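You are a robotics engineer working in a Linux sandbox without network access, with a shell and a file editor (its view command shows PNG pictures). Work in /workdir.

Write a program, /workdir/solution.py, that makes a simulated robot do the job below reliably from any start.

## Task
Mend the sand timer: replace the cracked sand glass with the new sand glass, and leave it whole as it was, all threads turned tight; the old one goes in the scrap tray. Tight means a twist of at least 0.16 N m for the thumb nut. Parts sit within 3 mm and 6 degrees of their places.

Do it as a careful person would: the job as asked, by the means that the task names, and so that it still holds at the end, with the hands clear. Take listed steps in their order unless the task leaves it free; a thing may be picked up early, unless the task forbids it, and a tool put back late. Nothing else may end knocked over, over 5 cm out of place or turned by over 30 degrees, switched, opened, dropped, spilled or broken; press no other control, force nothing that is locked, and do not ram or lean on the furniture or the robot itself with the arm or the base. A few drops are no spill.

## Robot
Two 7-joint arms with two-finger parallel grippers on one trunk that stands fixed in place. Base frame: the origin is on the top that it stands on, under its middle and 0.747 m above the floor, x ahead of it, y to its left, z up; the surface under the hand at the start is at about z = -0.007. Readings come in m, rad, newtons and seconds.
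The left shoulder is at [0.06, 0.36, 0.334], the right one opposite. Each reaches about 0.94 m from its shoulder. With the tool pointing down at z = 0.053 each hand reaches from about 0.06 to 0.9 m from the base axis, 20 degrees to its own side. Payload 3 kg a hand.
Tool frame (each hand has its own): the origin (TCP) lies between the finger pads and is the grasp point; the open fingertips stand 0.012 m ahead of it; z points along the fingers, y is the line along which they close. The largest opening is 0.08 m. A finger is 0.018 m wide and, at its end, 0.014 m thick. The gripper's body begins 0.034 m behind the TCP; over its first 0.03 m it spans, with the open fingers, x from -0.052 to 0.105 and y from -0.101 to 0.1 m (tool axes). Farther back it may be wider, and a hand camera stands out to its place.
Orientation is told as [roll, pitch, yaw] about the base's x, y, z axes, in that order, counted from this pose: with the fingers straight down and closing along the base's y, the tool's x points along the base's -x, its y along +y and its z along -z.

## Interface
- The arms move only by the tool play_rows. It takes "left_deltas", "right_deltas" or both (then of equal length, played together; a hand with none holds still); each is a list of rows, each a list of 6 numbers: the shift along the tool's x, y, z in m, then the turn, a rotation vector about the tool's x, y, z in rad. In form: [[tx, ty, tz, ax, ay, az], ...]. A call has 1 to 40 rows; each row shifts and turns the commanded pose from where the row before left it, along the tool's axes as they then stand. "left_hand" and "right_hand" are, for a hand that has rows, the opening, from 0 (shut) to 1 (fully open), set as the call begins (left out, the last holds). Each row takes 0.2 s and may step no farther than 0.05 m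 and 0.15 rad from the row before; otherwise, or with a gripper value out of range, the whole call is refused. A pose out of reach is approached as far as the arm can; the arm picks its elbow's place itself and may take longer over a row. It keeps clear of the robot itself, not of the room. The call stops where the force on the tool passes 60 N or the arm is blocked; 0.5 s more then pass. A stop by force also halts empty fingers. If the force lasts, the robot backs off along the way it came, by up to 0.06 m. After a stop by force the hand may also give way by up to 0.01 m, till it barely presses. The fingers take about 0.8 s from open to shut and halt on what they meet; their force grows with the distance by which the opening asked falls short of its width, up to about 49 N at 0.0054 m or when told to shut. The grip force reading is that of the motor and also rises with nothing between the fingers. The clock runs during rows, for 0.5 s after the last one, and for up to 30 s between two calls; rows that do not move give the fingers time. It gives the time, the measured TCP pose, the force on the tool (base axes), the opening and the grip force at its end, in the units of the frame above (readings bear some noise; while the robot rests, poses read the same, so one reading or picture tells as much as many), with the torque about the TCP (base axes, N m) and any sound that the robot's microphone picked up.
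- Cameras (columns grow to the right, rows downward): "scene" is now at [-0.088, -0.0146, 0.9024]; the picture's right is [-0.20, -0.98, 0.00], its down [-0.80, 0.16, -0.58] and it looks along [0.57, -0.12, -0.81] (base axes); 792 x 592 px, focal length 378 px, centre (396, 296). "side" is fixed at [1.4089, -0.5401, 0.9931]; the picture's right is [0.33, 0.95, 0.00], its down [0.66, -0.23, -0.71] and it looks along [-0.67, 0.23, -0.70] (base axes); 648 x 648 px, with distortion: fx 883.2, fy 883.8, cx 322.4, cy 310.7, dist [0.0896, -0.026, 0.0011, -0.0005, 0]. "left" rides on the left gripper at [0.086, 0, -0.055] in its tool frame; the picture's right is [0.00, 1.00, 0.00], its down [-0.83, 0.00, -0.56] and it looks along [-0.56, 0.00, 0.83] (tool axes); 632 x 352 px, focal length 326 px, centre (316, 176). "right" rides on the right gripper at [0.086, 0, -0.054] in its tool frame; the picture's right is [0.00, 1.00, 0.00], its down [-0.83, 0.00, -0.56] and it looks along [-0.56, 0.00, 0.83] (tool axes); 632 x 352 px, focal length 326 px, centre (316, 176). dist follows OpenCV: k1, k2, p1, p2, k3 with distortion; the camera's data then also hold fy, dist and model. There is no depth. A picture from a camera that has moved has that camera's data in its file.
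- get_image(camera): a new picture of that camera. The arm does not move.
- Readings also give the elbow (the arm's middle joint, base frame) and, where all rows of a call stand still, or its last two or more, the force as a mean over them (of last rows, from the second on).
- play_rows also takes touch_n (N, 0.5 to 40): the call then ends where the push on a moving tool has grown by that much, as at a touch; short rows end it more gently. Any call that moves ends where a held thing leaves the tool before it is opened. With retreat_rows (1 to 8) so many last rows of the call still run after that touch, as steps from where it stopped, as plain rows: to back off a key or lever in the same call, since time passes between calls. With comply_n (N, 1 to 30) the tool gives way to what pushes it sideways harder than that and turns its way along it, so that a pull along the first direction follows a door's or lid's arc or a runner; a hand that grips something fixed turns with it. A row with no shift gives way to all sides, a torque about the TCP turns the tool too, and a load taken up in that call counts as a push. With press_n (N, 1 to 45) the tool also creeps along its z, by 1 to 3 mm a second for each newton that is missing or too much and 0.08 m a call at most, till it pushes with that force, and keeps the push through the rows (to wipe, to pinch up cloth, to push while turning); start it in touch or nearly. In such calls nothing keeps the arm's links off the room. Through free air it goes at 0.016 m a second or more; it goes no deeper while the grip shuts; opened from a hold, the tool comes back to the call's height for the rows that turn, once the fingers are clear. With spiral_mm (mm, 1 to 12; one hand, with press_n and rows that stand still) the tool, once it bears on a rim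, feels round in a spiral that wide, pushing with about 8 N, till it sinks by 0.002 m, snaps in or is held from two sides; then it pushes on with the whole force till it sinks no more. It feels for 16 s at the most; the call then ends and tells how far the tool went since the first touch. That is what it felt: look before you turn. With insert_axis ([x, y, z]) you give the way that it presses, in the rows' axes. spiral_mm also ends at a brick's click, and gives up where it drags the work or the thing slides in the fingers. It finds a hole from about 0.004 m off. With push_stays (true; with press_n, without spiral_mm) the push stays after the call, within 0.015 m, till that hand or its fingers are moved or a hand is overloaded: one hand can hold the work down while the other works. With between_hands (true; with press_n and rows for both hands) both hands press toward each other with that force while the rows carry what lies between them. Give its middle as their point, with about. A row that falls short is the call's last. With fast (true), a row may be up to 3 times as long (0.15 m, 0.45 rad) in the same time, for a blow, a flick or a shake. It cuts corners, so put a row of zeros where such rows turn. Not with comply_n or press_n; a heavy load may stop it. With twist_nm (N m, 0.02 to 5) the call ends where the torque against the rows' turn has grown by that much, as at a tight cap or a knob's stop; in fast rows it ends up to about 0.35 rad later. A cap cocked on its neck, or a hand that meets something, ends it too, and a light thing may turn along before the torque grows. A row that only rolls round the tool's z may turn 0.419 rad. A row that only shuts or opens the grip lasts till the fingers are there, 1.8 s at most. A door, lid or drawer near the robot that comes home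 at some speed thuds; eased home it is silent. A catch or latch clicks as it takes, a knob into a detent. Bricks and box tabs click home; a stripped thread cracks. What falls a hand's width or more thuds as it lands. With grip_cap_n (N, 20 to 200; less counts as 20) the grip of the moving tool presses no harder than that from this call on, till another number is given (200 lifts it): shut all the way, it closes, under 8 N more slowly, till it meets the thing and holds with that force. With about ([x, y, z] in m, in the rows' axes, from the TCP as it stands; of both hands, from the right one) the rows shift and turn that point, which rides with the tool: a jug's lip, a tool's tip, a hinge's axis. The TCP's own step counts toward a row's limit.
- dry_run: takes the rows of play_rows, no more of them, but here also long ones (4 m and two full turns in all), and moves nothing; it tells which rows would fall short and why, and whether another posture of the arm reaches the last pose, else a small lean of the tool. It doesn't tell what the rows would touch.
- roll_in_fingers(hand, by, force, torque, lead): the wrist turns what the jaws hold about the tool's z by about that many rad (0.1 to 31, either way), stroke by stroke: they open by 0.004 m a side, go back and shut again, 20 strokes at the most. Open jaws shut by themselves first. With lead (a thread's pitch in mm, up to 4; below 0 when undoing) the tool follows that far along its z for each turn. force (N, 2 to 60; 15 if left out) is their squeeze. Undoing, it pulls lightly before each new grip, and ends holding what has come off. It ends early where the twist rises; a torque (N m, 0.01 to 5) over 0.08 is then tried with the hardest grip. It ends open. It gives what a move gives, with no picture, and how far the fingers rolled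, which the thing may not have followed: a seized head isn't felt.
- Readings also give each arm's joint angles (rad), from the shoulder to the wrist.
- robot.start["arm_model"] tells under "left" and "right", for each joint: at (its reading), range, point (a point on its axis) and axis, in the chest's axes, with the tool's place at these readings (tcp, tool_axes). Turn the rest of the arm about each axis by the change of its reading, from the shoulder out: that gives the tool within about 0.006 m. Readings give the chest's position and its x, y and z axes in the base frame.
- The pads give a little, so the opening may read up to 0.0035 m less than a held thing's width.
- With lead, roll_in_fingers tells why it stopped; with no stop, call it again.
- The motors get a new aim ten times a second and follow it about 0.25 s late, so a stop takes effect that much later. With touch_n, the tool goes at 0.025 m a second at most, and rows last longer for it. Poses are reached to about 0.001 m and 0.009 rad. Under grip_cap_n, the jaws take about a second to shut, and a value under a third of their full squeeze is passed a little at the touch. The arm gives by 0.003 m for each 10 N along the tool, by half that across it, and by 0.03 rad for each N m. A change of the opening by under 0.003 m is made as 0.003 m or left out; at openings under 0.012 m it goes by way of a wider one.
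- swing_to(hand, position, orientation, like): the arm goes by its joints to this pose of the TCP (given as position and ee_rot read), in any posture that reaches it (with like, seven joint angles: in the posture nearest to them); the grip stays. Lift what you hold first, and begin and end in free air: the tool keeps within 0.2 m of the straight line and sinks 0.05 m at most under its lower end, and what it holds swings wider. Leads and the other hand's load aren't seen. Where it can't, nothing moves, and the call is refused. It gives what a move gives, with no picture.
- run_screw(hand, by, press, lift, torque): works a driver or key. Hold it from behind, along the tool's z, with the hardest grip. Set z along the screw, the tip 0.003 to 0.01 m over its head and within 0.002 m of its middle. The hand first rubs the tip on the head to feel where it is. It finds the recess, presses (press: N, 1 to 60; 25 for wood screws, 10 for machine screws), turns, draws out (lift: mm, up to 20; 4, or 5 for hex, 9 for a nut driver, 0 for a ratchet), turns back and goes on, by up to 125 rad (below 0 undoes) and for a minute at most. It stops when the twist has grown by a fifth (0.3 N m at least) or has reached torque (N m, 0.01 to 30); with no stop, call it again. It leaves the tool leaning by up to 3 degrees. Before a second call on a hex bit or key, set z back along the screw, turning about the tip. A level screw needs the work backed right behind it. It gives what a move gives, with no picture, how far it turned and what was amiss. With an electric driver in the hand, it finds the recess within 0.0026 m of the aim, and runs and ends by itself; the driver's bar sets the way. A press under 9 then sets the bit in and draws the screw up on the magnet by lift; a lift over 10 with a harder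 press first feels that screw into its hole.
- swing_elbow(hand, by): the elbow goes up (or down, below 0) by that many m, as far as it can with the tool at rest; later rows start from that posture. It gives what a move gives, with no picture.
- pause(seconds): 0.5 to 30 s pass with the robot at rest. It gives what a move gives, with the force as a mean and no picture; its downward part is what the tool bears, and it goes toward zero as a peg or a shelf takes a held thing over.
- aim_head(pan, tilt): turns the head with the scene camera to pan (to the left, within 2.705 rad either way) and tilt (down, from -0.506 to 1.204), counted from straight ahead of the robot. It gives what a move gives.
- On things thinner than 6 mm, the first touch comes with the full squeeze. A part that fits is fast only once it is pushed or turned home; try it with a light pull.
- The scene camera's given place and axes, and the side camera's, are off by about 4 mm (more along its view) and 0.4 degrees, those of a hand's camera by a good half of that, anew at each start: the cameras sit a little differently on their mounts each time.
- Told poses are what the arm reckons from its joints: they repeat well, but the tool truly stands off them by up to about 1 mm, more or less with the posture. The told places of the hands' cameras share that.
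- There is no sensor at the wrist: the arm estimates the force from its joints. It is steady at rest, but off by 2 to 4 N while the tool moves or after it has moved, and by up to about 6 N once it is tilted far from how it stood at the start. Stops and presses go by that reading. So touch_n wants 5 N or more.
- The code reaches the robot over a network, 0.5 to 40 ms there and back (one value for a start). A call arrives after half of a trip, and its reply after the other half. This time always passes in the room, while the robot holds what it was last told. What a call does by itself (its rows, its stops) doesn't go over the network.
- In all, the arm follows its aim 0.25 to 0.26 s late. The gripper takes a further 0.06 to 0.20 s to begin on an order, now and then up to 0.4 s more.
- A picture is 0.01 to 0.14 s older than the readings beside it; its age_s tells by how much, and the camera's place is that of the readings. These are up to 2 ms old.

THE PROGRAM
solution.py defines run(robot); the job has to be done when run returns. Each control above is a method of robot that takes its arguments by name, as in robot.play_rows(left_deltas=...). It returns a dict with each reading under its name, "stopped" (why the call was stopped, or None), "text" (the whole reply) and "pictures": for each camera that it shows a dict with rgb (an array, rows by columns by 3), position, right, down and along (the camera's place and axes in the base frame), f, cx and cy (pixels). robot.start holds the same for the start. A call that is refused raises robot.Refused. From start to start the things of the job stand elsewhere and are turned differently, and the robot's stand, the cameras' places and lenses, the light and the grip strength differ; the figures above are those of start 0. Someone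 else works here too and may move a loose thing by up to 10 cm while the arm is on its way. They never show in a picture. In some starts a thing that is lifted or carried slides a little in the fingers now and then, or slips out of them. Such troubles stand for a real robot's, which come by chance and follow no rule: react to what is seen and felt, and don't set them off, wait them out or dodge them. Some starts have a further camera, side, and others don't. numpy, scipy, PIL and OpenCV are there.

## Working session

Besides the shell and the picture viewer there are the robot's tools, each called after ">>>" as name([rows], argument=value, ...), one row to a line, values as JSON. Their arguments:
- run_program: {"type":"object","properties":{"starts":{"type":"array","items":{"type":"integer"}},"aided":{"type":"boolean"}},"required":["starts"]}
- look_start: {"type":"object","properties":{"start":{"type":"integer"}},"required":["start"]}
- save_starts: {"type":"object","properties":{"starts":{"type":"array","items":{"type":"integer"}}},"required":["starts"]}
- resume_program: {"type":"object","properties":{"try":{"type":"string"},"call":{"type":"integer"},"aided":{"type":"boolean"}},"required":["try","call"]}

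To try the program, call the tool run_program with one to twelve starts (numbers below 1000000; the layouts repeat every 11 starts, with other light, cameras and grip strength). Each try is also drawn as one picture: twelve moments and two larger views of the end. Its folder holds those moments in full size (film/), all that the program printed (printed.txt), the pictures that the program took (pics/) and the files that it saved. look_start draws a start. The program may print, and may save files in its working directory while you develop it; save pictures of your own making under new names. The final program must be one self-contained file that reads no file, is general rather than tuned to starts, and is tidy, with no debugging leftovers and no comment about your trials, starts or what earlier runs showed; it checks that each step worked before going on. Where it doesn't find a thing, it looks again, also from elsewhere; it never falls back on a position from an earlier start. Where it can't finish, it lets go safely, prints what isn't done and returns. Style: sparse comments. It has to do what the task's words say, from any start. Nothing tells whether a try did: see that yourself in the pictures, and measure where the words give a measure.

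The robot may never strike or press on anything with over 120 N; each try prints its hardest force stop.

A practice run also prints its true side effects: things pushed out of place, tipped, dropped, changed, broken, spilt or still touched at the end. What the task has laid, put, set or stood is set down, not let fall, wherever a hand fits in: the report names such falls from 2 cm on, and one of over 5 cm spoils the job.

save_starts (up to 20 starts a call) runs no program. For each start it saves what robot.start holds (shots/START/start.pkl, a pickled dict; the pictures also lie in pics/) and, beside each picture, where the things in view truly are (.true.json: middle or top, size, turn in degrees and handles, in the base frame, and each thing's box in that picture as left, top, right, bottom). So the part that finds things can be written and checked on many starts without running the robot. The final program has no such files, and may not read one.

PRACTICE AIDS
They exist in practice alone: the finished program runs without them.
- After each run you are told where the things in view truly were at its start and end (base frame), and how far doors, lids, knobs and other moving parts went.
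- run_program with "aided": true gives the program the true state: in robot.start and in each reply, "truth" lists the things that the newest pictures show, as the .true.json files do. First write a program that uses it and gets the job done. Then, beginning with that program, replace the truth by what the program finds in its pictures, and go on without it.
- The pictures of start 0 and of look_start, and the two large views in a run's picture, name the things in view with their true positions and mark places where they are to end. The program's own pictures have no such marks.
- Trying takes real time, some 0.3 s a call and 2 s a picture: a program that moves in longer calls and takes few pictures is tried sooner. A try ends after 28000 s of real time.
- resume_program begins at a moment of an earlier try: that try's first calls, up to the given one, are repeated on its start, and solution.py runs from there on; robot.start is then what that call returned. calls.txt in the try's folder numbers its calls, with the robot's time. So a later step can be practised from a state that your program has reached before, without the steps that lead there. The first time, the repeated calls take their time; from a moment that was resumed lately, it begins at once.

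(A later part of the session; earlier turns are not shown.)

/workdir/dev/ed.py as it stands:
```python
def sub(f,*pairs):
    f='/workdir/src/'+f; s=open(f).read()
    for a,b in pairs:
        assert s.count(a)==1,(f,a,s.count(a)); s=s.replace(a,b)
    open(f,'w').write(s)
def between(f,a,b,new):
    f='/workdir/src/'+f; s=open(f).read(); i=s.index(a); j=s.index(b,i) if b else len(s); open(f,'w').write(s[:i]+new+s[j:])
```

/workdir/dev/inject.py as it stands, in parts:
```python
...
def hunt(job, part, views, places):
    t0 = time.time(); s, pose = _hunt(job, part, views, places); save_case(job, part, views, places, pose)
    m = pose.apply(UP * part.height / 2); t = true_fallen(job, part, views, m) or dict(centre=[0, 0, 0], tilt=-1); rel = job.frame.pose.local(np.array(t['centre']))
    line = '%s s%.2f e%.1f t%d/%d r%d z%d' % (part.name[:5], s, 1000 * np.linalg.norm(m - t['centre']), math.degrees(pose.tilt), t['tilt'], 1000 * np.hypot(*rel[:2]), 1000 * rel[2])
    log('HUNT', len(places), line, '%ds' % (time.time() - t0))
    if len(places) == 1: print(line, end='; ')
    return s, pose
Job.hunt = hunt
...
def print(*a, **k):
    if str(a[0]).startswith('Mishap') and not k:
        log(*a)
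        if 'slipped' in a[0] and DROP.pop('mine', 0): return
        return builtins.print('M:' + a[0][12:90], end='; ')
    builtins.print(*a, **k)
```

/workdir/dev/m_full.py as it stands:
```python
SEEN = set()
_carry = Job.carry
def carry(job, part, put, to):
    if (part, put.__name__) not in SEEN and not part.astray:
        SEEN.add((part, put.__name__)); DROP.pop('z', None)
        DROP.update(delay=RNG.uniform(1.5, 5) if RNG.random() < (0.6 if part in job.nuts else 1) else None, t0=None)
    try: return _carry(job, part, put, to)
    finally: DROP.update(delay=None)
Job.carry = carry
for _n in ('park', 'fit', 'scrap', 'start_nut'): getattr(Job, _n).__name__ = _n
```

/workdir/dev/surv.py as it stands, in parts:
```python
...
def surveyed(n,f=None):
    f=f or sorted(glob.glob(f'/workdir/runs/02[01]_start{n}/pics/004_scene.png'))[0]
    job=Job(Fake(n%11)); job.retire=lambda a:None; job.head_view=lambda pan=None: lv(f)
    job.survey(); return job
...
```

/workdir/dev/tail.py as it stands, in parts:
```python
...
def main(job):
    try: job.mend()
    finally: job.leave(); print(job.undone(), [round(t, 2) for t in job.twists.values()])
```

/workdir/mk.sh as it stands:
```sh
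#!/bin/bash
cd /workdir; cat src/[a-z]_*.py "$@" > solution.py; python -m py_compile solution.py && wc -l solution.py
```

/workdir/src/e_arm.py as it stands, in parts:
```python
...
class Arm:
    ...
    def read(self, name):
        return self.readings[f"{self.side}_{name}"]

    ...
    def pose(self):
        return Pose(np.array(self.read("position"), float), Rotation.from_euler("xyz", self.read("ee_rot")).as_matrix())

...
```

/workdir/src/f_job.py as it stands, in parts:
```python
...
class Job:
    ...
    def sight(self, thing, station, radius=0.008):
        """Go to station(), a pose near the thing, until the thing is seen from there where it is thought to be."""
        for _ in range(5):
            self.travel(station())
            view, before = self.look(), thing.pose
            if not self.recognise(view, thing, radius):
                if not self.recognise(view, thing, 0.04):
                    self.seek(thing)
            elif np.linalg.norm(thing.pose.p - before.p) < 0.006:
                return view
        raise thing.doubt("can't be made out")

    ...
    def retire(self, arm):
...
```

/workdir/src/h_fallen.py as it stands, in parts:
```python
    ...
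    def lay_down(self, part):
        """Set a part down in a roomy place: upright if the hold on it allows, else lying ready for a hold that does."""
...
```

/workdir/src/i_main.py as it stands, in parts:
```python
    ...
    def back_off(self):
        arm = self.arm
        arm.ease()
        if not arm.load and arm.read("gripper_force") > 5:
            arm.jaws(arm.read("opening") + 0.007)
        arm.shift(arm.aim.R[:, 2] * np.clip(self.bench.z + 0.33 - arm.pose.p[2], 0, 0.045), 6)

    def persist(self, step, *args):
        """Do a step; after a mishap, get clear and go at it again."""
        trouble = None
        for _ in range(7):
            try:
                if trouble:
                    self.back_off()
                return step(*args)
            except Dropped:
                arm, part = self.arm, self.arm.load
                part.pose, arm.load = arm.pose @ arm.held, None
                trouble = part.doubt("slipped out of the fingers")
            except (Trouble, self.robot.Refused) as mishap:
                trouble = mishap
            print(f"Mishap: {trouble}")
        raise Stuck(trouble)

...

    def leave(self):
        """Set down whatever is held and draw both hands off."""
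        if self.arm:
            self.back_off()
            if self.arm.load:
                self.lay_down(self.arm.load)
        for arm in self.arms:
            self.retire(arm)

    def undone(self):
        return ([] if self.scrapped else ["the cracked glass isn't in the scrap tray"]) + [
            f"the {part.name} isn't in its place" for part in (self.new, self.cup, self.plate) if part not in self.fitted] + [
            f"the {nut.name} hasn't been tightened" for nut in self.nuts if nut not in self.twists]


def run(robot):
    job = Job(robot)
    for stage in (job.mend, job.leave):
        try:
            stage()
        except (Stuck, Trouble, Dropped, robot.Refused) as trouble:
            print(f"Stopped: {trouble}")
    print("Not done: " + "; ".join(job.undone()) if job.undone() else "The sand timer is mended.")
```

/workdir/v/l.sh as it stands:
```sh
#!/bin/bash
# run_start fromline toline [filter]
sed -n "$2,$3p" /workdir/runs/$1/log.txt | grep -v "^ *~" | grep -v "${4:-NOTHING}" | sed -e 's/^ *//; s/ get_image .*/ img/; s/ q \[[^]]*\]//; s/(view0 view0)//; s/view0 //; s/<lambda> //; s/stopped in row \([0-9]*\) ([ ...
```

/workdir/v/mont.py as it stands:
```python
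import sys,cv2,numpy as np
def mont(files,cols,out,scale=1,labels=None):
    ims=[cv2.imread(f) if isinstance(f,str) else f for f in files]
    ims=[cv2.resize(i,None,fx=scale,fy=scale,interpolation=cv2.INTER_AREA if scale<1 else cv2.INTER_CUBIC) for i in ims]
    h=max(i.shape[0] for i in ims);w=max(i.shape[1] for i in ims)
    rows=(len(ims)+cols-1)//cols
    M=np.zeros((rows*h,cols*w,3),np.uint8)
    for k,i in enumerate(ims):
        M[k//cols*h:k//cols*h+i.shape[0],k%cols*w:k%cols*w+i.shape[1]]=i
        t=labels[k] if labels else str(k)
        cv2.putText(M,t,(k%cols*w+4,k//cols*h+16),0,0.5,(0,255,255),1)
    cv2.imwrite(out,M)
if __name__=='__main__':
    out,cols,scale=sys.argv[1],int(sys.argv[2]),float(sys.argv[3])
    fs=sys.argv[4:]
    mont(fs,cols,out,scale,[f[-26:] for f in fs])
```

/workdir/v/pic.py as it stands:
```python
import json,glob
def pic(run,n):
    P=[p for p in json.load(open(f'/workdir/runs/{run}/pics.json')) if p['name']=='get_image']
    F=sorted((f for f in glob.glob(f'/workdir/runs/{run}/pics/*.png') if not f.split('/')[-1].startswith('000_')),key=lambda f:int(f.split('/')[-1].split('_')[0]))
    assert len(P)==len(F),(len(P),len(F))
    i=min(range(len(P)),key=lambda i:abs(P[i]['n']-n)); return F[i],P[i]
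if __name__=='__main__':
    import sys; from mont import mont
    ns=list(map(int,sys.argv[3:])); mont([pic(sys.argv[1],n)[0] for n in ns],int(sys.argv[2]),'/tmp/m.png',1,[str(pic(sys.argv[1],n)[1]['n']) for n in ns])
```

```bash
cd /workdir; cat > /tmp/e1.py <<'EOF'
exec(open('/workdir/dev/ed.py').read())
sub('f_job.py',("np.linalg.norm(thing.pose.p - before.p) < 0.006:","np.linalg.norm(thing.pose.p - before.p) < 0.005 + radius / 8:"))
between('i_main.py','    def leave(self):','    def undone(self)','''    def unload(self):
        if self.arm:
            self.back_off()
            if self.arm.load:
                self.lay_down(self.arm.load)

    def leave(self):
        for arm in self.arms:
            self.retire(arm)

''')
sub('i_main.py',('''    for stage in (job.mend, job.leave):
        try:
            stage()
        except (Stuck, Trouble, Dropped, robot.Refused) as trouble:''','''    for stage in (job.mend, lambda: job.persist(job.unload), lambda: job.persist(job.leave)):
        try:
            stage()
        except (Stuck, Trouble, robot.Refused) as trouble:'''),
('''                if trouble:
''','''                if trouble and self.arm:
'''))
s=open('/workdir/dev/tail.py').read().replace("finally: job.leave();","finally: job.persist(job.unload); job.persist(job.leave);"); open('/workdir/dev/tail.py','w').write(s)
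EOF
python /tmp/e1.py; cat > dev/t_surv.py <<'EOF'
exec(open('/workdir/dev/surv.py').read())
import time
L=[(.501,-.275,.351,.007,.726,-.397),(.441,-.2,.322,-.063,.67,-.399),(.363,.07,.436,.281,.39,-.261),(.544,.058,.501,.269,.497,-.222),(.36,.055,.419,.228,.414,-.284),(.472,-.207,.343,.012,.754,-.347),(.425,-.062,.54,.219,.502,-.276),(.499,.13,.411,.318,.49,-.223),(.498,-.215,.362,-.012,.661,-.448),(.448,-.053,.372,.283,.517,-.245),(.503,.062,.433,.357,.514,-.151)]
def one(f):
    n=int(f.split('_start')[1].split('/')[0]); t=time.time()
    try: job=surveyed(n,f)
    except Trouble as e: return '%d FAIL'%n
    e=np.array([x.pose.p[:2] for x in (job.frame,job.new,job.tray)])-np.reshape(L[n%11],(3,2))
    return '%d:%s%s'%(n,'/'.join('%d'%x for x in np.linalg.norm(e,axis=1)*1000),'' if job.board.pose else ' noboard')
if __name__=='__main__':
    from multiprocessing import Pool
    with Pool(2) as P: print(*P.map(one,sorted(glob.glob('/workdir/runs/%s/pics/00[3-6]_scene.png'%sys.argv[1]))))
EOF
export OMP_NUM_THREADS=1 OPENBLAS_NUM_THREADS=1; time python dev/t_surv.py '04[45]*'
```

```text
22:11/3/17 23:9/3/15 24:6/3/3 25:6/14/10 26:4/5/7 27:1/3/3 28:9/7/23 29:13/10/8 30:2/6/1 31:8/10/9 32:1/7/6 33:8/3/13 34:5/3/11 35:5/7/4 36:8/5/8 37:4/12/7 38:6/2/5 39:6/2/7 40:5/11/10 41:5/7/9 42:7/5/6 43:5/4/6
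real	1m26.281s
user	2m38.594s
sys	0m0.299s
```

```bash
cd /workdir; python - <<'EOF'
s=open('/workdir/dev/inject.py').read().replace("    if len(places) == 1: print(line, end='; ')\n","    if len(places) == 1: print(line.replace(' s0.',' s'), end='; ')\n"); open('/workdir/dev/inject.py','w').write(s)
EOF
./mk.sh dev/tail.py dev/inject.py dev/m_full.py
```

```text
1884 solution.py
```

>>> run_program(starts=[44,45,46,47,48,49,50,51,52,53,54], aided=true)

```text
start 44: the program ran to its end; ended at 2758 s after 1756 calls; force stops 0; side effects: none; picture: runs/046_start44/film.png
truly, at the start (base frame, m): timer frame middle [0.501, -0.276, 0.078], turned 107.0 degrees; new sand glass middle [0.351, 0.006, 0.059], turned 42.0 degrees; top plate middle [0.501, -0.276, 0.157], turned 107.0 degrees; thumb nut middle [0.458, -0.289, 0.164], turned 107.0 degrees; thumb nut middle [0.534, -0.306, 0.164], turned 107.0 degrees; thumb nut middle [0.511, -0.232, 0.164], turned 107.0 degrees; cracked sand glass middle [0.501, -0.276, 0.081], turned 107.0 degrees; scrap tray top [0.726, -0.397, -0.003], turned 141.0 degrees; timer leaflet middle [0.331, -0.377, 0.126], turned 131.0 degrees; spares board middle [0.322, 0.069, 0.0], turned 137.0 degrees
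truly, at the end (base frame, m): timer frame middle [0.501, -0.275, 0.078], turned 106.0 degrees; new sand glass middle [0.502, -0.274, 0.081], turned 48.0 degrees; top plate middle [0.501, -0.276, 0.157], turned 107.0 degrees; thumb nut middle [0.458, -0.288, 0.164], turned 168.0 degrees; thumb nut middle [0.533, -0.306, 0.164], turned 47.0 degrees; thumb nut middle [0.511, -0.231, 0.164], turned 78.0 degrees; cracked sand glass middle [0.727, -0.396, 0.055], turned 45.0 degrees; scrap tray top [0.726, -0.397, -0.003], turned 141.0 degrees
secon s99 e0.5 t0/0 r244 z10; secon s92 e0.5 t0/0 r214 z10; secon s99 e0.7 t0/0 r214 z10; third s92 e0.4 t0/0 r44 z177; top p s81 e0.9 t0/0 r238 z13; M:top plate slipped out of the fingers; top p s81 e0.9 t0/0 r238 z13; cup s1.10 e0.4 t0/0 r1 z145; crack s59 e1.1 t179/0 r1 z88; new g s68 e1.0 t0/0 r316 z66; cup s1.10 e0.5 t0/0 r228 z6; M:top plate slipped out of the fingers; top p s82 e0.8 t0/0 r241 z13; first s1.03 e1.0 t0/0 r200 z10; secon s97 e0.9 t0/0 r277 z10; secon s99 e0.6 t0/0 r192 z10; secon s1.01 e0.5 t0/0 r192 z10; M:third thumb nut slipped out of the fingers; third s1.00 e0.3 t0/0 r236 z10; [] [0.35, 0.35, 0.33]
done 1756 calls 2758.1 s

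start 45: the program ran to its end; ended at 1116 s after 737 calls; force stops 0; side effects: none; picture: runs/046_start45/film.png
truly, at the start (base frame, m): timer frame middle [0.441, -0.2, 0.083], turned 115.0 degrees; new sand glass middle [0.322, -0.063, 0.064], turned 76.0 degrees; top plate middle [0.441, -0.2, 0.161], turned 115.0 degrees; thumb nut middle [0.401, -0.219, 0.168], turned 115.0 degrees; thumb nut middle [0.478, -0.225, 0.168], turned 115.0 degrees; thumb nut middle [0.445, -0.155, 0.168], turned 115.0 degrees; cracked sand glass middle [0.441, -0.2, 0.086], turned 115.0 degrees; scrap tray top [0.67, -0.399, 0.002], turned 137.0 degrees; scrap tray middle [0.67, -0.399, 0.013], turned 137.0 degrees
truly, at the end (base frame, m): timer frame middle [0.451, -0.194, 0.083], turned 52.0 degrees; new sand glass middle [0.322, -0.063, 0.064], turned 76.0 degrees; cork cup middle [0.45, -0.194, 0.142], turned 51.0 degrees; top plate middle [0.59, -0.305, 0.011], turned 55.0 degrees; thumb nut middle [0.24, 0.182, 0.008], turned -117.0 degrees; thumb nut middle [0.541, -0.38, 0.008], turned 158.0 degrees; thumb nut middle [0.722, -0.501, 0.008], turned -111.0 degrees; cracked sand glass middle [0.45, -0.194, 0.086], turned 51.0 degrees; scrap tray top [0.67, -0.399, 0.002], turned 137.0 degrees
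first s93 e0.3 t0/0 r45 z176; secon s93 e0.8 t0/0 r45 z176; third s90 e0.6 t0/0 r45 z176; top p s84 e0.9 t179/180 r177 z13; ["the cracked glass isn't in the scrap tray", "the new glass isn't in its place", "the top plate isn't in its place", "the first thumb nut hasn't been tightened", "the second thumb nut hasn't been tightened", "the third thumb nut hasn't been tightened"] []
FAILED 737 1115.7 Stuck('the top plate lies out of reach') ~~~~~~~~~~~~~~^^^^^^^^^^^^

start 46: the program ran to its end; ended at 3473 s after 2104 calls; force stops 0; side effects: none; picture: runs/046_start46/film.png
truly, at the start (base frame, m): timer frame middle [0.363, 0.07, 0.081], turned 110.0 degrees; new sand glass middle [0.436, 0.282, 0.062], turned -157.0 degrees; top plate middle [0.363, 0.07, 0.159], turned 110.0 degrees; thumb nut middle [0.321, 0.055, 0.166], turned 110.0 degrees; thumb nut middle [0.398, 0.041, 0.166], turned 110.0 degrees; thumb nut middle [0.371, 0.115, 0.166], turned 110.0 degrees; cracked sand glass middle [0.363, 0.07, 0.084], turned 110.0 degrees; scrap tray top [0.391, -0.261, 0.0], turned 54.0 degrees; spares board middle [0.472, 0.322, 0.003], turned 75.0 degrees; scrap tray middle [0.391, -0.261, 0.011], turned 54.0 degrees
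truly, at the end (base frame, m): timer frame middle [0.364, 0.069, 0.081], turned 110.0 degrees; new sand glass middle [0.363, 0.069, 0.084], turned 154.0 degrees; top plate middle [0.363, 0.069, 0.159], turned 110.0 degrees; thumb nut middle [0.321, 0.054, 0.166], turned 93.0 degrees; thumb nut middle [0.398, 0.04, 0.166], turned 137.0 degrees; thumb nut middle [0.372, 0.114, 0.166], turned 3.0 degrees; cracked sand glass middle [0.391, -0.262, 0.058], turned 93.0 degrees; scrap tray top [0.391, -0.261, 0.0], turned 54.0 degrees; polishing cloth middle [0.35, 0.616, 0.023], its own corners [[0.365, 0.6, -0.003], [0.334, 0.709, 0.004], [0.323, 0.558, 0.048], [0.322, 0.499, -0.003]], 19% lying open
secon s93 e0.4 t0/0 r332 z10; third s87 e0.3 t0/0 r71 z10; third s86 e0.4 t0/0 r171 z10; third s91 e0.4 t0/0 r171 z10; top p s78 e0.4 t0/0 r168 z13; cup s1.05 e462.3 t179/-1 r376 z4; cup s1.01 e0.7 t99/80 r496 z23; cup s89 e0.6 t80/80 r496 z23; cup s99 e0.7 t0/0 r203 z5; cup s1.13 e0.7 t0/0 r203 z5; crack s43 e0.7 t98/98 r237 z28; crack s50 e1.0 t179/180 r151 z58; crack s50 e1.0 t179/180 r151 z58; new g s49 e1.5 t89/90 r151 z23; new g s54 e1.7 t89/90 r280 z31; new g s57 e1.4 t89/90 r280 z31; new g s58 e1.0 t0/0 r184 z58; new g s60 e1.1 t0/0 r184 z58; cup s1.14 e1.2 t17/18 r139 z12; cup s1.00 e1.9 t1/0 r279 z13; cup s1.08 e1.3 t0/0 r279 z13; cup s1.01 e1.9 t0/0 r279 z13; cup s1.09 e1.4 t0/0 r279 z13; cup s1.01 e0.4 t0/0 r204 z5; cup s1.11 e0.7 t0/0 r204 z5; top p s78 e0.9 t0/0 r0 z183; top p s76 e0.8 t0/0 r167 z13; top p s78 e0.5 t0/0 r167 z13; first s92 e0.7 t0/0 r278 z10; secon s94 e0.4 t0/0 r333 z10; third s89 e0.6 t0/0 r403 z10; [] [0.44, 0.33, 0.36]
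done 2104 calls 3472.8 s

start 47: the program ran to its end; ended at 2038 s after 1188 calls; force stops 0; side effects: timer nut1 was dropped, not set down; timer nut2 was dropped, not set down; timer nut0 was dropped, not set down; timer top was dropped, not set down; picture: runs/046_start47/film.png
truly, at the start (base frame, m): timer frame middle [0.544, 0.058, 0.081], turned 61.0 degrees; new sand glass middle [0.501, 0.269, 0.062], turned -107.0 degrees; top plate middle [0.544, 0.058, 0.16], turned 61.0 degrees; thumb nut middle [0.504, 0.079, 0.167], turned 61.0 degrees; thumb nut middle [0.545, 0.013, 0.167], turned 61.0 degrees; thumb nut middle [0.582, 0.081, 0.167], turned 61.0 degrees; cracked sand glass middle [0.544, 0.058, 0.084], turned 61.0 degrees; scrap tray top [0.497, -0.222, 0.0], turned 103.0 degrees; spares board middle [0.509, 0.312, 0.003], turned 89.0 degrees; scrap tray middle [0.497, -0.222, 0.011], turned 103.0 degrees
truly, at the end (base frame, m): timer frame middle [0.554, 0.056, 0.081], turned -78.0 degrees; new sand glass middle [0.501, 0.269, 0.062], turned -107.0 degrees; cork cup middle [0.554, 0.057, 0.141], turned -78.0 degrees; top plate middle [0.4, -0.02, 0.009], turned 176.0 degrees; thumb nut middle [0.38, -0.14, 0.006], turned -146.0 degrees; thumb nut middle [0.476, -0.022, 0.006], turned 86.0 degrees; thumb nut middle [0.52, -0.08, 0.006], turned 73.0 degrees; cracked sand glass middle [0.555, 0.056, 0.084], turned -78.0 degrees; scrap tray top [0.497, -0.222, 0.0], turned 103.0 degrees; polishing cloth middle [0.352, 0.603, 0.023], its own corners [[0.367, 0.587, -0.003], [0.336, 0.697, 0.004], [0.325, 0.545, 0.049], [0.323, 0.487, -0.003]], 19% lying open
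first s85 e0.9 t0/0 r96 z9; first s83 e0.5 t1/0 r146 z9; first s90 e1.1 t0/0 r146 z9; secon s83 e1.1 t0/0 r82 z9; secon s85 e0.6 t0/0 r145 z9; secon s88 e0.7 t0/0 r145 z9; third s89 e1.0 t0/0 r203 z9; top p s76 e1.1 t10/11 r122 z23; top p s73 e1.6 t0/0 r172 z12; top p s77 e1.5 t0/0 r172 z12; top p s72 e1.8 t0/0 r172 z12; top p s74 e1.4 t0/0 r172 z12; top p s77 e2.6 t0/0 r172 z12; top p s78 e1.7 t0/0 r172 z12; top p s70 e2.2 t1/0 r170 z12; top p s76 e1.3 t0/0 r170 z12; top p s70 e1.7 t0/0 r171 z12; top p s76 e1.4 t0/0 r171 z12; top p s67 e1.9 t0/0 r172 z12; top p s78 e1.2 t0/0 r172 z12; top p s77 e2.1 t0/0 r173 z12; top p s78 e1.9 t0/0 r173 z12; top p s69 e1.6 t0/0 r172 z12; top p s74 e1.7 t0/0 r172 z12; ["the cracked glass isn't in the scrap tray", "the new glass isn't in its place", "the top plate isn't in its place", "the first thumb nut hasn't been tightened", "the second thumb nut hasn't been tightened", "the third thumb nut hasn't been tightened"] []
FAILED 1188 2038.2 Stuck("the top plate can't be set upright") ~^^^^^^^^^^^^^^^

start 48: the program ran to its end; ended at 1930 s after 1178 calls; force stops 0; side effects: none; picture: runs/046_start48/film.png
truly, at the start (base frame, m): timer frame middle [0.36, 0.055, 0.083], turned 123.0 degrees; new sand glass middle [0.419, 0.228, 0.064], turned 56.0 degrees; top plate middle [0.36, 0.054, 0.161], turned 123.0 degrees; thumb nut middle [0.322, 0.03, 0.168], turned 123.0 degrees; thumb nut middle [0.4, 0.034, 0.168], turned 123.0 degrees; thumb nut middle [0.357, 0.099, 0.168], turned 123.0 degrees; cracked sand glass middle [0.36, 0.055, 0.086], turned 123.0 degrees; scrap tray top [0.414, -0.284, 0.002], turned 112.0 degrees; scrap tray middle [0.414, -0.284, 0.013], turned 112.0 degrees; spares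 board middle [0.439, 0.283, 0.005], turned 97.0 degrees
truly, at the end (base frame, m): timer frame middle [0.362, 0.058, 0.083], turned -64.0 degrees; new sand glass middle [0.362, 0.06, 0.086], turned -19.0 degrees; cork cup middle [0.362, 0.059, 0.143], turned -73.0 degrees; top plate middle [0.473, -0.023, 0.011], turned 70.0 degrees; thumb nut middle [0.54, -0.22, 0.008], turned 150.0 degrees; thumb nut middle [0.541, -0.341, 0.008], turned -35.0 degrees; thumb nut middle [0.5, -0.159, 0.008], turned 130.0 degrees; cracked sand glass middle [0.413, -0.284, 0.06], turned 29.0 degrees; scrap tray top [0.414, -0.284, 0.002], turned 112.0 degrees
secon s92 e1.3 t0/0 r290 z10; secon s82 e1.3 t1/0 r148 z10; secon s89 e1.1 t0/0 r148 z10; top p s73 e1.5 t0/0 r180 z13; cup s95 e1.5 t1/0 r79 z6; cup s1.00 e1.5 t2/0 r209 z6; cup s1.13 e1.1 t0/0 r209 z6; crack s42 e2.1 t107/71 r84 z42; crack s50 e2.7 t90/90 r494 z23; crack s50 e1.7 t89/90 r494 z23; crack s46 e1.9 t179/180 r279 z58; crack s47 e2.0 t179/180 r279 z58; new g s53 e1.7 t0/0 r180 z66; cup s1.12 e0.8 t0/0 r210 z4; top p s79 e1.6 t179/180 r137 z11; ["the top plate isn't in its place", "the first thumb nut hasn't been tightened", "the second thumb nut hasn't been tightened", "the third thumb nut hasn't been tightened"] []
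FAILED 1178 1930.3 Stuck('the top plate lies out of reach') ~~~~~~~~~~~~~~^^^^^^^^^^^^

start 49: the program ran to its end; ended at 2248 s after 1399 calls; force stops 0; side effects: none; picture: runs/046_start49/film.png
truly, at the start (base frame, m): timer frame middle [0.472, -0.207, 0.081], turned 170.0 degrees; new sand glass middle [0.343, 0.013, 0.061], turned 110.0 degrees; top plate middle [0.472, -0.207, 0.159], turned 170.0 degrees; thumb nut middle [0.465, -0.251, 0.166], turned 170.0 degrees; thumb nut middle [0.514, -0.191, 0.166], turned 170.0 degrees; thumb nut middle [0.437, -0.178, 0.166], turned 170.0 degrees; cracked sand glass middle [0.472, -0.207, 0.083], turned 170.0 degrees; scrap tray top [0.754, -0.346, -0.001], turned 108.0 degrees; timer leaflet middle [0.278, -0.292, 0.128], turned 137.0 degrees; spares board middle [0.354, 0.063, 0.002], turned 112.0 degrees
truly, at the end (base frame, m): timer frame middle [0.516, -0.243, 0.081], turned -81.0 degrees; new sand glass middle [0.332, 0.04, 0.027], turned 41.0 degrees; cork cup middle [0.741, -0.22, 0.001], turned -15.0 degrees; top plate middle [0.702, -0.521, 0.008], turned -77.0 degrees; thumb nut middle [0.701, -0.12, 0.005], turned 84.0 degrees; thumb nut middle [0.44, -0.08, 0.005], turned -51.0 degrees; thumb nut middle [0.621, -0.44, 0.005], turned -17.0 degrees; cracked sand glass middle [0.755, -0.346, 0.057], turned -66.0 degrees; scrap tray top [0.754, -0.346, -0.001], turned 108.0 degrees; spares board middle [0.354, 0.063, 0.002], turned 112.0 degrees; polishing cloth middle [0.041, 0.158, 0.023], its own corners [[0.062, 0.16, -0.004], [-0.041, 0.206, 0.004], [0.068, 0.101, 0.048], [0.112, 0.062, -0.004]], 19% lying open
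first s87 e0.5 t0/0 r45 z177; M:first thumb nut doesn't come off; M:first thumb nut doesn't come off; M:first thumb nut isn't seen on its stud; first s75 e0.9 t90/90 r27 z172; first s93 e0.6 t0/0 r258 z10; first s97 e0.7 t0/0 r258 z10; secon s92 e0.7 t0/0 r44 z177; third s73 e0.2 t89/90 r90 z12; third s94 e0.8 t0/0 r288 z10; third s95 e0.6 t0/0 r288 z10; top p s81 e1.2 t0/0 r332 z13; cup s90 e1.6 t160/138 r75 z20; cup s1.05 e1.3 t179/180 r227 z6; cup s1.11 e1.0 t179/180 r227 z6; cup s1.07 e0.7 t90/90 r246 z24; cup s1.10 e0.6 t90/90 r246 z24; cup s1.02 e1.0 t0/0 r189 z6; cup s1.08 e0.3 t0/0 r189 z6; cup s1.00 e0.9 t0/0 r148 z6; cup s1.10 e0.5 t0/0 r148 z6; cup s1.02 e1.0 t0/0 r225 z6; cup s1.10 e1.0 t0/0 r225 z6; crack s56 e1.7 t179/0 r1 z88; new g s55 e0.8 t89/90 r337 z32; M:right arm doesn't reach [0.17 0.23 0.21]; M:right arm doesn't reach [0.27 0.28 0.27]; M:right arm doesn't reach [0.27 0.28 0.28]; M:right arm doesn't reach [0.27 0.28 0.28]; M:right arm doesn't reach [0.27 0.28 0.28]; M:right arm doesn't reach [0.27 0.28 0.28]; M:right arm doesn't reach [0.27 0.28 0.28]; M:right arm doesn't reach [0.27 0.28 0.29]; M:right arm doesn't reach [0.27 0.28 0.29]; M:right arm doesn't reach [0.27 0.28 0.29]; M:right arm doesn't reach [0.28 0.28 0.29]; M:right arm doesn't reach [0.28 0.28 0.29]; M:right arm doesn't reach [0.28 0.28 0.29]; FAILED 1399 2248.1 Stuck(Trouble("the right arm doesn't reach [0.28 0.28 0.29]")) ~~~~~~~~~~~^^^^^^^^^^^

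start 50: the program ran to its end; ended at 1032 s after 658 calls; force stops 0; side effects: none; picture: runs/046_start50/film.png
truly, at the start (base frame, m): timer frame middle [0.425, -0.062, 0.077], turned 112.0 degrees; new sand glass middle [0.54, 0.218, 0.058], turned 4.0 degrees; top plate middle [0.424, -0.062, 0.155], turned 112.0 degrees; thumb nut middle [0.383, -0.079, 0.162], turned 112.0 degrees; thumb nut middle [0.46, -0.089, 0.162], turned 112.0 degrees; thumb nut middle [0.431, -0.017, 0.162], turned 112.0 degrees; cracked sand glass middle [0.425, -0.062, 0.08], turned 112.0 degrees; scrap tray top [0.502, -0.276, -0.004], turned 67.0 degrees; scrap tray middle [0.502, -0.276, 0.007], turned 67.0 degrees; spares board middle [0.516, 0.294, -0.001], turned 82.0 degrees; timer leaflet middle [0.192, 0.068, 0.125], turned 81.0 degrees
truly, at the end (base frame, m): timer frame middle [0.423, -0.064, 0.077], turned 20.0 degrees; new sand glass middle [0.54, 0.218, 0.058], turned 4.0 degrees; top plate middle [0.422, -0.065, 0.155], turned 20.0 degrees; thumb nut middle [0.431, -0.038, 0.165], turned 26.0 degrees; thumb nut middle [0.394, -0.099, 0.163], turned 139.0 degrees; thumb nut middle [0.36, -0.2, 0.002], turned -172.0 degrees; cracked sand glass middle [0.423, -0.065, 0.08], turned 20.0 degrees; scrap tray top [0.502, -0.276, -0.004], turned 67.0 degrees; polishing cloth middle [0.359, 0.565, 0.019], its own corners [[0.374, 0.549, -0.007], [0.343, 0.658, 0.0], [0.332, 0.507, 0.044], [0.33, 0.448, -0.007]], 19% lying open
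first s96 e1.5 t1/0 r45 z176; secon s95 e1.4 t0/0 r44 z176; M:second thumb nut clings to the fingers; M:second thumb nut isn't seen on its stud; secon s52 e8.6 t164/131 r27 z173; secon s24 e333.9 t171/131 r27 z173; secon s14 e71.4 t0/131 r27 z173; secon s46 e14.4 t171/131 r27 z173; ["the cracked glass isn't in the scrap tray", "the new glass isn't in its place", "the first thumb nut hasn't been tightened", "the second thumb nut hasn't been tightened", "the third thumb nut hasn't been tightened"] []
FAILED 658 1032.0 Stuck('the second thumb nut is nowhere to be seen') ~^^^^^^^^^^^^^^^

start 51: the program ran to its end; ended at 2541 s after 1593 calls; force stops 7, the hardest at 78 N; side effects: none; picture: runs/046_start51/film.png
truly, at the start (base frame, m): timer frame middle [0.499, 0.13, 0.081], turned 133.0 degrees; new sand glass middle [0.411, 0.318, 0.061], turned -158.0 degrees; top plate middle [0.499, 0.13, 0.159], turned 133.0 degrees; thumb nut middle [0.466, 0.099, 0.166], turned 133.0 degrees; thumb nut middle [0.542, 0.117, 0.166], turned 133.0 degrees; thumb nut middle [0.488, 0.174, 0.166], turned 133.0 degrees; cracked sand glass middle [0.499, 0.13, 0.083], turned 133.0 degrees; scrap tray top [0.49, -0.223, -0.001], turned 104.0 degrees; scrap tray middle [0.49, -0.223, 0.01], turned 104.0 degrees; spares board middle [0.44, 0.363, 0.002], turned 88.0 degrees; timer leaflet middle [0.199, 0.019, 0.128], turned 77.0 degrees
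truly, at the end (base frame, m): timer frame middle [0.508, 0.111, 0.081], turned -77.0 degrees; new sand glass middle [0.507, 0.112, 0.083], turned 123.0 degrees; top plate middle [0.507, 0.112, 0.159], turned 163.0 degrees; thumb nut middle [0.552, 0.121, 0.166], turned -52.0 degrees; thumb nut middle [0.42, 0.039, 0.005], turned -107.0 degrees; thumb nut middle [0.495, 0.068, 0.166], turned 135.0 degrees; cracked sand glass middle [0.494, -0.222, 0.057], turned 133.0 degrees; scrap tray top [0.49, -0.224, -0.001], turned 103.0 degrees; polishing cloth middle [0.338, 0.627, 0.023], its own corners [[0.353, 0.612, -0.004], [0.319, 0.72, 0.004], [0.312, 0.569, 0.048], [0.311, 0.51, -0.004]], 19% lying open
first s66 e1.0 t91/90 r134 z12; first s90 e0.7 t0/0 r216 z10; first s93 e0.2 t0/0 r216 z10; secon s84 e0.9 t0/0 r45 z177; top p s72 e0.8 t0/0 r0 z164; M:top plate slipped out of the fingers; top p s71 e1.0 t0/0 r0 z164; cup s1.08 e0.4 t0/0 r0 z145; crack s44 e0.7 t89/90 r229 z24; crack s50 e1.0 t179/0 r470 z58; crack s50 e1.0 t179/0 r470 z58; new g s60 e0.7 t0/0 r211 z66; cup s1.12 e0.4 t0/0 r432 z6; M:cup can't be gripped; cup s1.12 e0.2 t0/0 r376 z6; top p s74 e1.2 t0/0 r204 z13; secon s95 e0.5 t0/0 r486 z10; M:left arm was stopped: stopped in row 4 (left hand): the force on the tool pass; M:left arm was stopped: stopped in row 4 (left hand): the force on the tool pass; M:left arm was stopped: stopped in row 4 (left hand): the force on the tool pass; M:left arm was stopped: stopped in row 4 (left hand): the force on the tool pass; M:left arm was stopped: stopped in row 4 (left hand): the force on the tool pass; M:left arm was stopped: stopped in row 4 (left hand): the force on the tool pass; M:left arm was stopped: stopped in row 4 (left hand): the force on the tool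 pass; ["the first thumb nut hasn't been tightened", "the second thumb nut hasn't been tightened", "the third thumb nut hasn't been tightened"] []
FAILED 1593 2540.8 Stuck(Trouble('the left arm was stopped: stopped in row 4 (left hand): the force on the tool passed its limit at 67 N (the readings are from after the stop); the commanded pose is now the measured one ~~~~~~~~~~~~^^^^^^^^^^^^^^^^^^^^

start 52: the program ran to its end; ended at 2634 s after 1700 calls; force stops 0; side effects: none; picture: runs/046_start52/film.png
truly, at the start (base frame, m): timer frame middle [0.498, -0.215, 0.075], turned 59.0 degrees; new sand glass middle [0.362, -0.012, 0.056], turned -26.0 degrees; top plate middle [0.498, -0.215, 0.154], turned 59.0 degrees; thumb nut middle [0.459, -0.192, 0.161], turned 59.0 degrees; thumb nut middle [0.497, -0.26, 0.161], turned 59.0 degrees; thumb nut middle [0.537, -0.193, 0.161], turned 59.0 degrees; cracked sand glass middle [0.498, -0.215, 0.078], turned 59.0 degrees; scrap tray top [0.661, -0.448, -0.006], turned 126.0 degrees; timer leaflet middle [0.249, -0.305, 0.123], turned 130.0 degrees; spares board middle [0.33, 0.028, -0.003], turned 119.0 degrees; scrap tray middle [0.661, -0.448, 0.005], turned 126.0 degrees
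truly, at the end (base frame, m): timer frame middle [0.499, -0.215, 0.075], turned 59.0 degrees; new sand glass middle [0.499, -0.215, 0.078], turned -73.0 degrees; top plate middle [0.5, -0.215, 0.153], turned -61.0 degrees; thumb nut middle [0.461, -0.192, 0.16], turned -142.0 degrees; thumb nut middle [0.499, -0.26, 0.16], turned 107.0 degrees; thumb nut middle [0.539, -0.193, 0.16], turned -91.0 degrees; cracked sand glass middle [0.659, -0.445, 0.052], turned 45.0 degrees; scrap tray top [0.661, -0.448, -0.006], turned 126.0 degrees
first s93 e1.3 t0/0 r124 z10; first s91 e1.6 t0/0 r239 z10; first s92 e1.1 t0/0 r239 z10; M:second thumb nut slipped out of the fingers; secon s1.00 e1.5 t0/0 r157 z10; top p s80 e1.0 t16/16 r161 z29; top p s79 e1.7 t0/0 r431 z13; top p s79 e1.6 t0/0 r431 z13; cup s1.08 e1.3 t0/0 r2 z145; crack s48 e1.9 t179/0 r1 z88; new g s58 e1.7 t0/0 r258 z66; cup s1.12 e1.6 t0/0 r249 z6; top p s78 e1.5 t0/0 r429 z13; first s94 e1.3 t0/0 r185 z10; [] [0.42, 0.34, 0.39]
done 1700 calls 2633.9 s

start 53: the program ran to its end; ended at 1426 s after 886 calls; force stops 0; side effects: timer cracked is still touched; picture: runs/046_start53/film.png
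truly, at the start (base frame, m): timer frame middle [0.448, -0.053, 0.076], turned 48.0 degrees; new sand glass middle [0.372, 0.283, 0.057], turned 82.0 degrees; top plate middle [0.448, -0.053, 0.154], turned 48.0 degrees; thumb nut middle [0.415, -0.023, 0.161], turned 48.0 degrees; thumb nut middle [0.439, -0.097, 0.161], turned 48.0 degrees; thumb nut middle [0.491, -0.039, 0.161], turned 48.0 degrees; cracked sand glass middle [0.448, -0.053, 0.079], turned 48.0 degrees; scrap tray top [0.517, -0.245, -0.005], turned 63.0 degrees; scrap tray middle [0.517, -0.245, 0.006], turned 63.0 degrees
truly, at the end (base frame, m): timer frame middle [0.441, -0.038, 0.076], turned 27.0 degrees; new sand glass middle [0.372, 0.283, 0.057], turned 82.0 degrees; cork cup middle [0.439, 0.122, -0.004], turned -88.0 degrees; top plate middle [0.441, -0.38, 0.004], turned -66.0 degrees; thumb nut middle [0.562, -0.419, 0.001], turned -171.0 degrees; thumb nut middle [0.58, -0.16, 0.001], turned -139.0 degrees; thumb nut middle [0.56, -0.359, 0.001], turned -125.0 degrees; cracked sand glass middle [0.59, -0.115, 0.314], turned 104.0 degrees; scrap tray top [0.517, -0.248, -0.005], turned 63.0 degrees; scrap tray middle [0.517, -0.248, 0.006], turned 63.0 degrees
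secon s88 e0.8 t0/0 r45 z176; top p s69 e1.2 t0/0 r0 z163; cup s1.06 e1.3 t17/17 r5 z147; cup s1.05 e1.2 t0/0 r219 z5; cup s1.09 e0.5 t1/0 r219 z5; crack s48 e1.3 t89/90 r118 z23; M:e is no room for the cracked glass; M:e is no room for the cracked glass; M:e is no room for the cracked glass; M:e is no room for the cracked glass; M:e is no room for the cracked glass; M:e is no room for the cracked glass; M:e is no room for the cracked glass; M:e is no room for the cracked glass; M:e is no room for the cracked glass; M:e is no room for the cracked glass; M:e is no room for the cracked glass; M:e is no room for the cracked glass; M:e is no room for the cracked glass; FAILED 886 1426.2 Stuck(Trouble('there is no room for the cracked glass')) ~~~~~~~~~~~^^^^^^^^^^^^

start 54: the program ran to its end; ended at 1434 s after 925 calls; force stops 0; side effects: timer cork is still touched; picture: runs/046_start54/film.png
truly, at the start (base frame, m): timer frame middle [0.503, 0.062, 0.079], turned 133.0 degrees; new sand glass middle [0.433, 0.357, 0.06], turned 76.0 degrees; top plate middle [0.503, 0.062, 0.157], turned 133.0 degrees; thumb nut middle [0.47, 0.031, 0.164], turned 133.0 degrees; thumb nut middle [0.546, 0.049, 0.164], turned 133.0 degrees; thumb nut middle [0.493, 0.106, 0.164], turned 133.0 degrees; cracked sand glass middle [0.503, 0.062, 0.082], turned 133.0 degrees; scrap tray top [0.514, -0.151, -0.002], turned 130.0 degrees; scrap tray middle [0.514, -0.151, 0.009], turned 130.0 degrees
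truly, at the end (base frame, m): timer frame middle [0.469, 0.068, 0.079], turned 109.0 degrees; new sand glass middle [0.433, 0.357, 0.06], turned 76.0 degrees; cork cup middle [0.375, -0.399, 0.314], turned 65.0 degrees; top plate middle [0.441, -0.319, 0.007], turned 63.0 degrees; thumb nut middle [0.42, 0.222, 0.004], turned -131.0 degrees; thumb nut middle [0.58, -0.379, 0.004], turned -54.0 degrees; thumb nut middle [0.44, -0.059, 0.004], turned -135.0 degrees; cracked sand glass middle [0.47, 0.067, 0.082], turned 111.0 degrees; scrap tray top [0.515, -0.157, -0.002], turned 130.0 degrees; scrap tray middle [0.515, -0.157, 0.009], turned 130.0 degrees
first s92 e1.5 t0/0 r44 z176; secon s91 e1.0 t0/0 r45 z176; third s90 e1.0 t0/0 r44 z176; M:third thumb nut doesn't come off; top p s77 e0.9 t8/8 r139 z41; top p s76 e1.2 t0/0 r377 z13; top p s77 e1.6 t0/0 r377 z13; cup s1.07 e0.8 t12/12 r1 z147; M:cup can't be set down; M:cup can't be set down; M:cup can't be set down; M:e is no room for the cup; M:e is no room for the cup; M:e is no room for the cup; M:e is no room for the cup; M:e is no room for the cup; M:e is no room for the cup; M:e is no room for the cup; FAILED 925 1433.9 Stuck(Trouble('there is no room for the cup')) ~~~~~~~~~~~^^^^^^^^^^^^
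```

```bash
cd /workdir; n=$(grep -n "Mishap: the left arm" runs/046_start51/log.txt | head -1 | cut -d: -f1); W=175 v/l.sh 046_start51 $((n-42)) $((n+4)) | cut -c1-175; grep -c . runs/046_start51/log.txt; sed -n "$((n-3)),$((n))p" runs/046_start51/log.txt | grep -o "q \[[^]]*\]"
```

```text
. 1511 img
= follow second n(view1509 view1511) -> -0.01325 s0.51 rise 0.86 nut [538.5,139.2,156.6]y-102.3 ERR[0.7,-0.5,-1.0]y0.7 t0
= nut_rise second n(view1509 view1511) -> 0.0005902 
1512 [538.0,139.3,172.6] [0.0,0.0,65.1] F [-0.2,-0.8,0.1] Tz-0.08 H [-1.4,1.0,-1.1] o29.0 g0
1513 _hand=0 [538.1,139.4,172.6] [0.0,0.1,65.1] F [-0.2,-0.5,0.1] Tz-0.06 H [-1.5,1.0,-1.1] o23.1 g62
1514 [537.5,139.3,172.6] [0.0,0.1,65.1] F [1.4,-0.6,2.7] Tz-0.07 H [-1.5,0.9,-1.0] o23.1 g62
1515 [537.5,138.4,171.7] [0.1,0.1,-175.0] F [-1.8,-0.4,6.4] Tz-0.02 H [-1.3,1.1,-1.1] o23.1 g62
1516 [537.5,138.4,171.7] [0.1,0.1,-175.0] F [-1.6,-0.3,6.3] Tz-0.02 H [-1.3,1.1,-1.2] o23.1 g62
1517 _hand=0.3625 [537.3,138.5,171.7] [0.1,0.1,-175.0] F [-0.9,-1.2,0.8] Tz0.00 H [-1.4,1.0,-1.2] o29.0 g0
. 1518 img
= offset view1518 second n[537.3,138.5,155.9]y0.0 -> [0.0,0.0,0.0] 
1519 [537.2,138.4,171.2] [0.0,-0.2,65.1] F [0.2,-0.1,-0.2] Tz-0.06 H [-1.2,1.1,-1.1] o29.0 g0
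. 1520 img
= follow second n(view1518 view1520) -> -0.01011 s0.53 rise 0.20 nut [537.2,138.3,155.9]y-102.8 ERR[0.2,-0.0,-1.0]y0.2 t0
= nut_rise second n(view1518 view1520) -> 0.0002021 
1521 [536.9,138.5,216.4] [0.0,-0.2,64.9] F [-0.7,-1.1,0.2] Tz-0.14 H [-1.3,1.0,-1.2] o29.0 g0
> screw_on third thumb nut
> take third thumb nut
1522 _hand=0.4375 [536.9,138.5,216.4] [0.0,-0.2,64.9] F [-0.9,-1.1,0.0] Tz-0.13 H [-1.2,1.1,-1.2] o35.0 g0
1523 [419.4,40.0,199.5] [0.0,-0.1,-30.1] F [0.0,-0.4,0.6] Tz-0.12 H [-1.3,1.1,-1.1] o35.0 g0
1524 [420.4,40.4,153.3] [0.0,-0.1,-30.0] F [-1.0,-1.0,2.8] Tz0.15 H [-0.9,1.5,-1.0] o35.0 g0
. 1525 img
= recognise view1525 third n0.008 -> True s0.70 [421.1,39.1,-5.3]y148.8
1526 [420.4,39.1,153.2] [0.0,-0.1,-30.1] F [-0.9,-0.9,2.2] Tz0.09 H [-1.0,1.5,-1.0] o35.0 g0
1527 [421.3,38.4,152.8] [-0.2,0.0,-120.1] F [-0.4,0.0,0.8] Tz-0.10 H [-1.0,1.6,-1.0] o35.0 g0
. 1528 swing_to left [0.64,0.11,0.08,2.46,-0.02,0.58,-1.36]
1529 [428.0,39.9,95.8] [0.9,7.6,-119.6] F [-0.5,-0.7,0.7] Tz0.02 H [-0.9,0.2,-0.7] o35.0 g0 stopped in row 4 (left hand): the force on the tool passed its limit at 67 N (the r
Mishap: the left arm was stopped: stopped in row 4 (left hand): the force on the tool passed its limit at 67 N (the readings are from after the stop); the commanded pose is no
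1530 [427.6,38.9,97.6] [1.0,5.8,-119.8] F [0.0,-1.2,0.9] Tz-0.03 H [-0.9,0.3,-0.6] o35.0 g0
1531 [424.1,35.5,141.7] [1.0,5.6,-119.8] F [-0.5,-1.0,0.3] Tz-0.12 H [-0.9,0.4,-0.6] o35.0 g0
3375
q [0.84,0.28,-0.10]
```

```bash
cd /workdir; grep "free_place third\|> park third\|> calibrate" runs/046_start51/log.txt; grep "^ *\. 1529 " runs/046_start51/log.txt | cut -c150-600; n=$(grep -n "> park third" runs/046_start51/log.txt | head -1 | cut -d: -f1); sed -n "$n,$((n+14))p" runs/046_start51/log.txt | grep -v "~" | cut -c1-130 | tail -3;  grep "follow third" runs/046_start51/log.txt | tail -1; cd v; python - <<'EOF'
from pic import pic
from mont import mont
import glob
mont([pic('046_start51',1525)[0],sorted(glob.glob('/workdir/runs/046_start51/pics/00[3-6]_scene.png'))[0]],2,'/tmp/m.png',1,['a','b'])
EOF
```

```text
> calibrate
 > calibrate
> park third thumb nut
 = free_place third thumb nut () [420.0,40.0,-5.3]y39.4
0 stopped in row 4 (left hand): the force on the tool passed its limit at 67 N (the readings are from after the 
 . 677 swing_to left [0.31,0.01,0.41,2.44,-0.01,0.69,1.42]
 . 678 t1017 l 6 [0.0,0.0,143.2] 0.00 > p [419.8,40.0,56.8] [0.0,-0.1,39.6] F [0.2,-0.7,0.9] Tz0.07 H [0.2,0.5,-0.2] q [0.40,0.38,
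 . 679 get_image left timer[502,127,81]y-68 new s[411,318,61]y-158 top p[503,127,159]y-67 thumb[561,640,5]y-142 thumb[420,40,50]y-
  = follow third thumb nut (view662 view664) -> -0.01192 s0.67 rise 6.10 nut [466.9,155.1,161.8]y-97.8 ERR[0.4,0.5,-1.0]y0.2 t0
```

View /tmp/m.png

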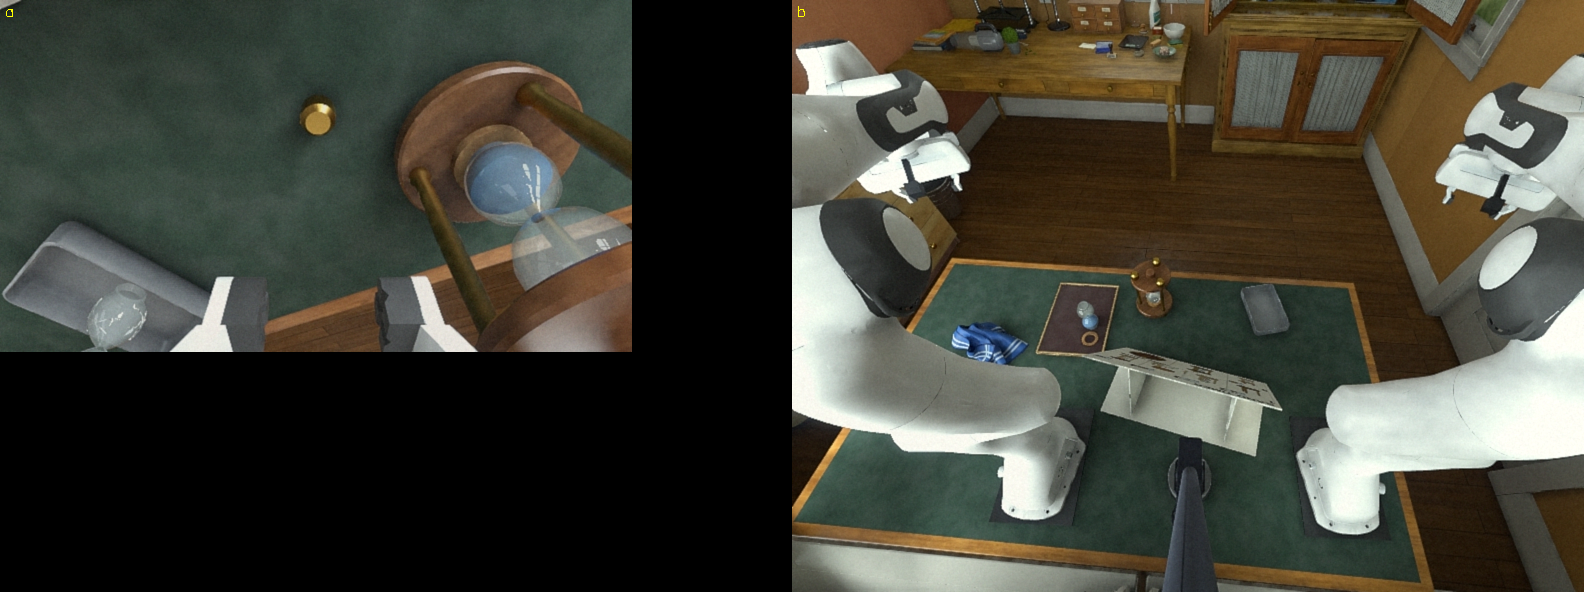

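```bash
cd /workdir; for s in 49 54; do f=runs/046_start$s/log.txt; m=$(grep -n "Mishap: the .* nut doesn't come" $f | head -1 | cut -d: -f1); n=$(head -$m $f | grep -n "= seated" | tail -1 | cut -d: -f1); echo == $s $n $m; sed -n "$n,${m}p" $f | grep "= seated\|nut_rise\|follow\|lift_nut\|grasp\|Mishap" | sed -e 's/^ *//; s/[a-z]* thumb nut//; s/(view[0-9]* view[0-9]*)//; s/ nut \[[^]]*\]/ /' | cut -c1-90 | head -24; done
```

```text
== 49 636 720
= seated  -> True 
= nut_rise   -> 0.005616 
= grasp  -> True 
= follow   -> 0.01926 s0.54 rise 6.25 y-6.0 ERR[-0.5,0.4,-0.8]y-0.0 t0
= nut_rise   -> 0.006295 
= lift_nut  -> False 
= follow   -> 0.5055 s0.60 rise 6.10 y22.9 ERR[0.4,0.5,-0.8]y-0.1 t0
= nut_rise   -> 0.006046 
= follow   -> 0.5227 s0.64 rise 6.10 y52.9 ERR[0.3,-0.3,-0.8]y-0.1 t0
= nut_rise   -> 0.005966 
Mishap: the  doesn't come off
== 54 1344 1429
= seated  -> True 
= nut_rise   -> 0.005459 
= grasp  -> True 
= follow   -> 0.02 s0.58 rise 5.99 y18.9 ERR[1.1,-0.2,0.1]y-0.1 t0
= nut_rise   -> 0.006265 
= lift_nut  -> False 
= follow   -> 0.4958 s0.59 rise 6.08 y47.3 ERR[1.0,-1.1,0.1]y-0.7 t0
= nut_rise   -> 0.006206 
= follow   -> 0.5203 s0.64 rise 6.10 y77.1 ERR[-0.1,-0.9,0.1]y0.1 t0
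= nut_rise   -> 0.005901 
Mishap: the  doesn't come off
```

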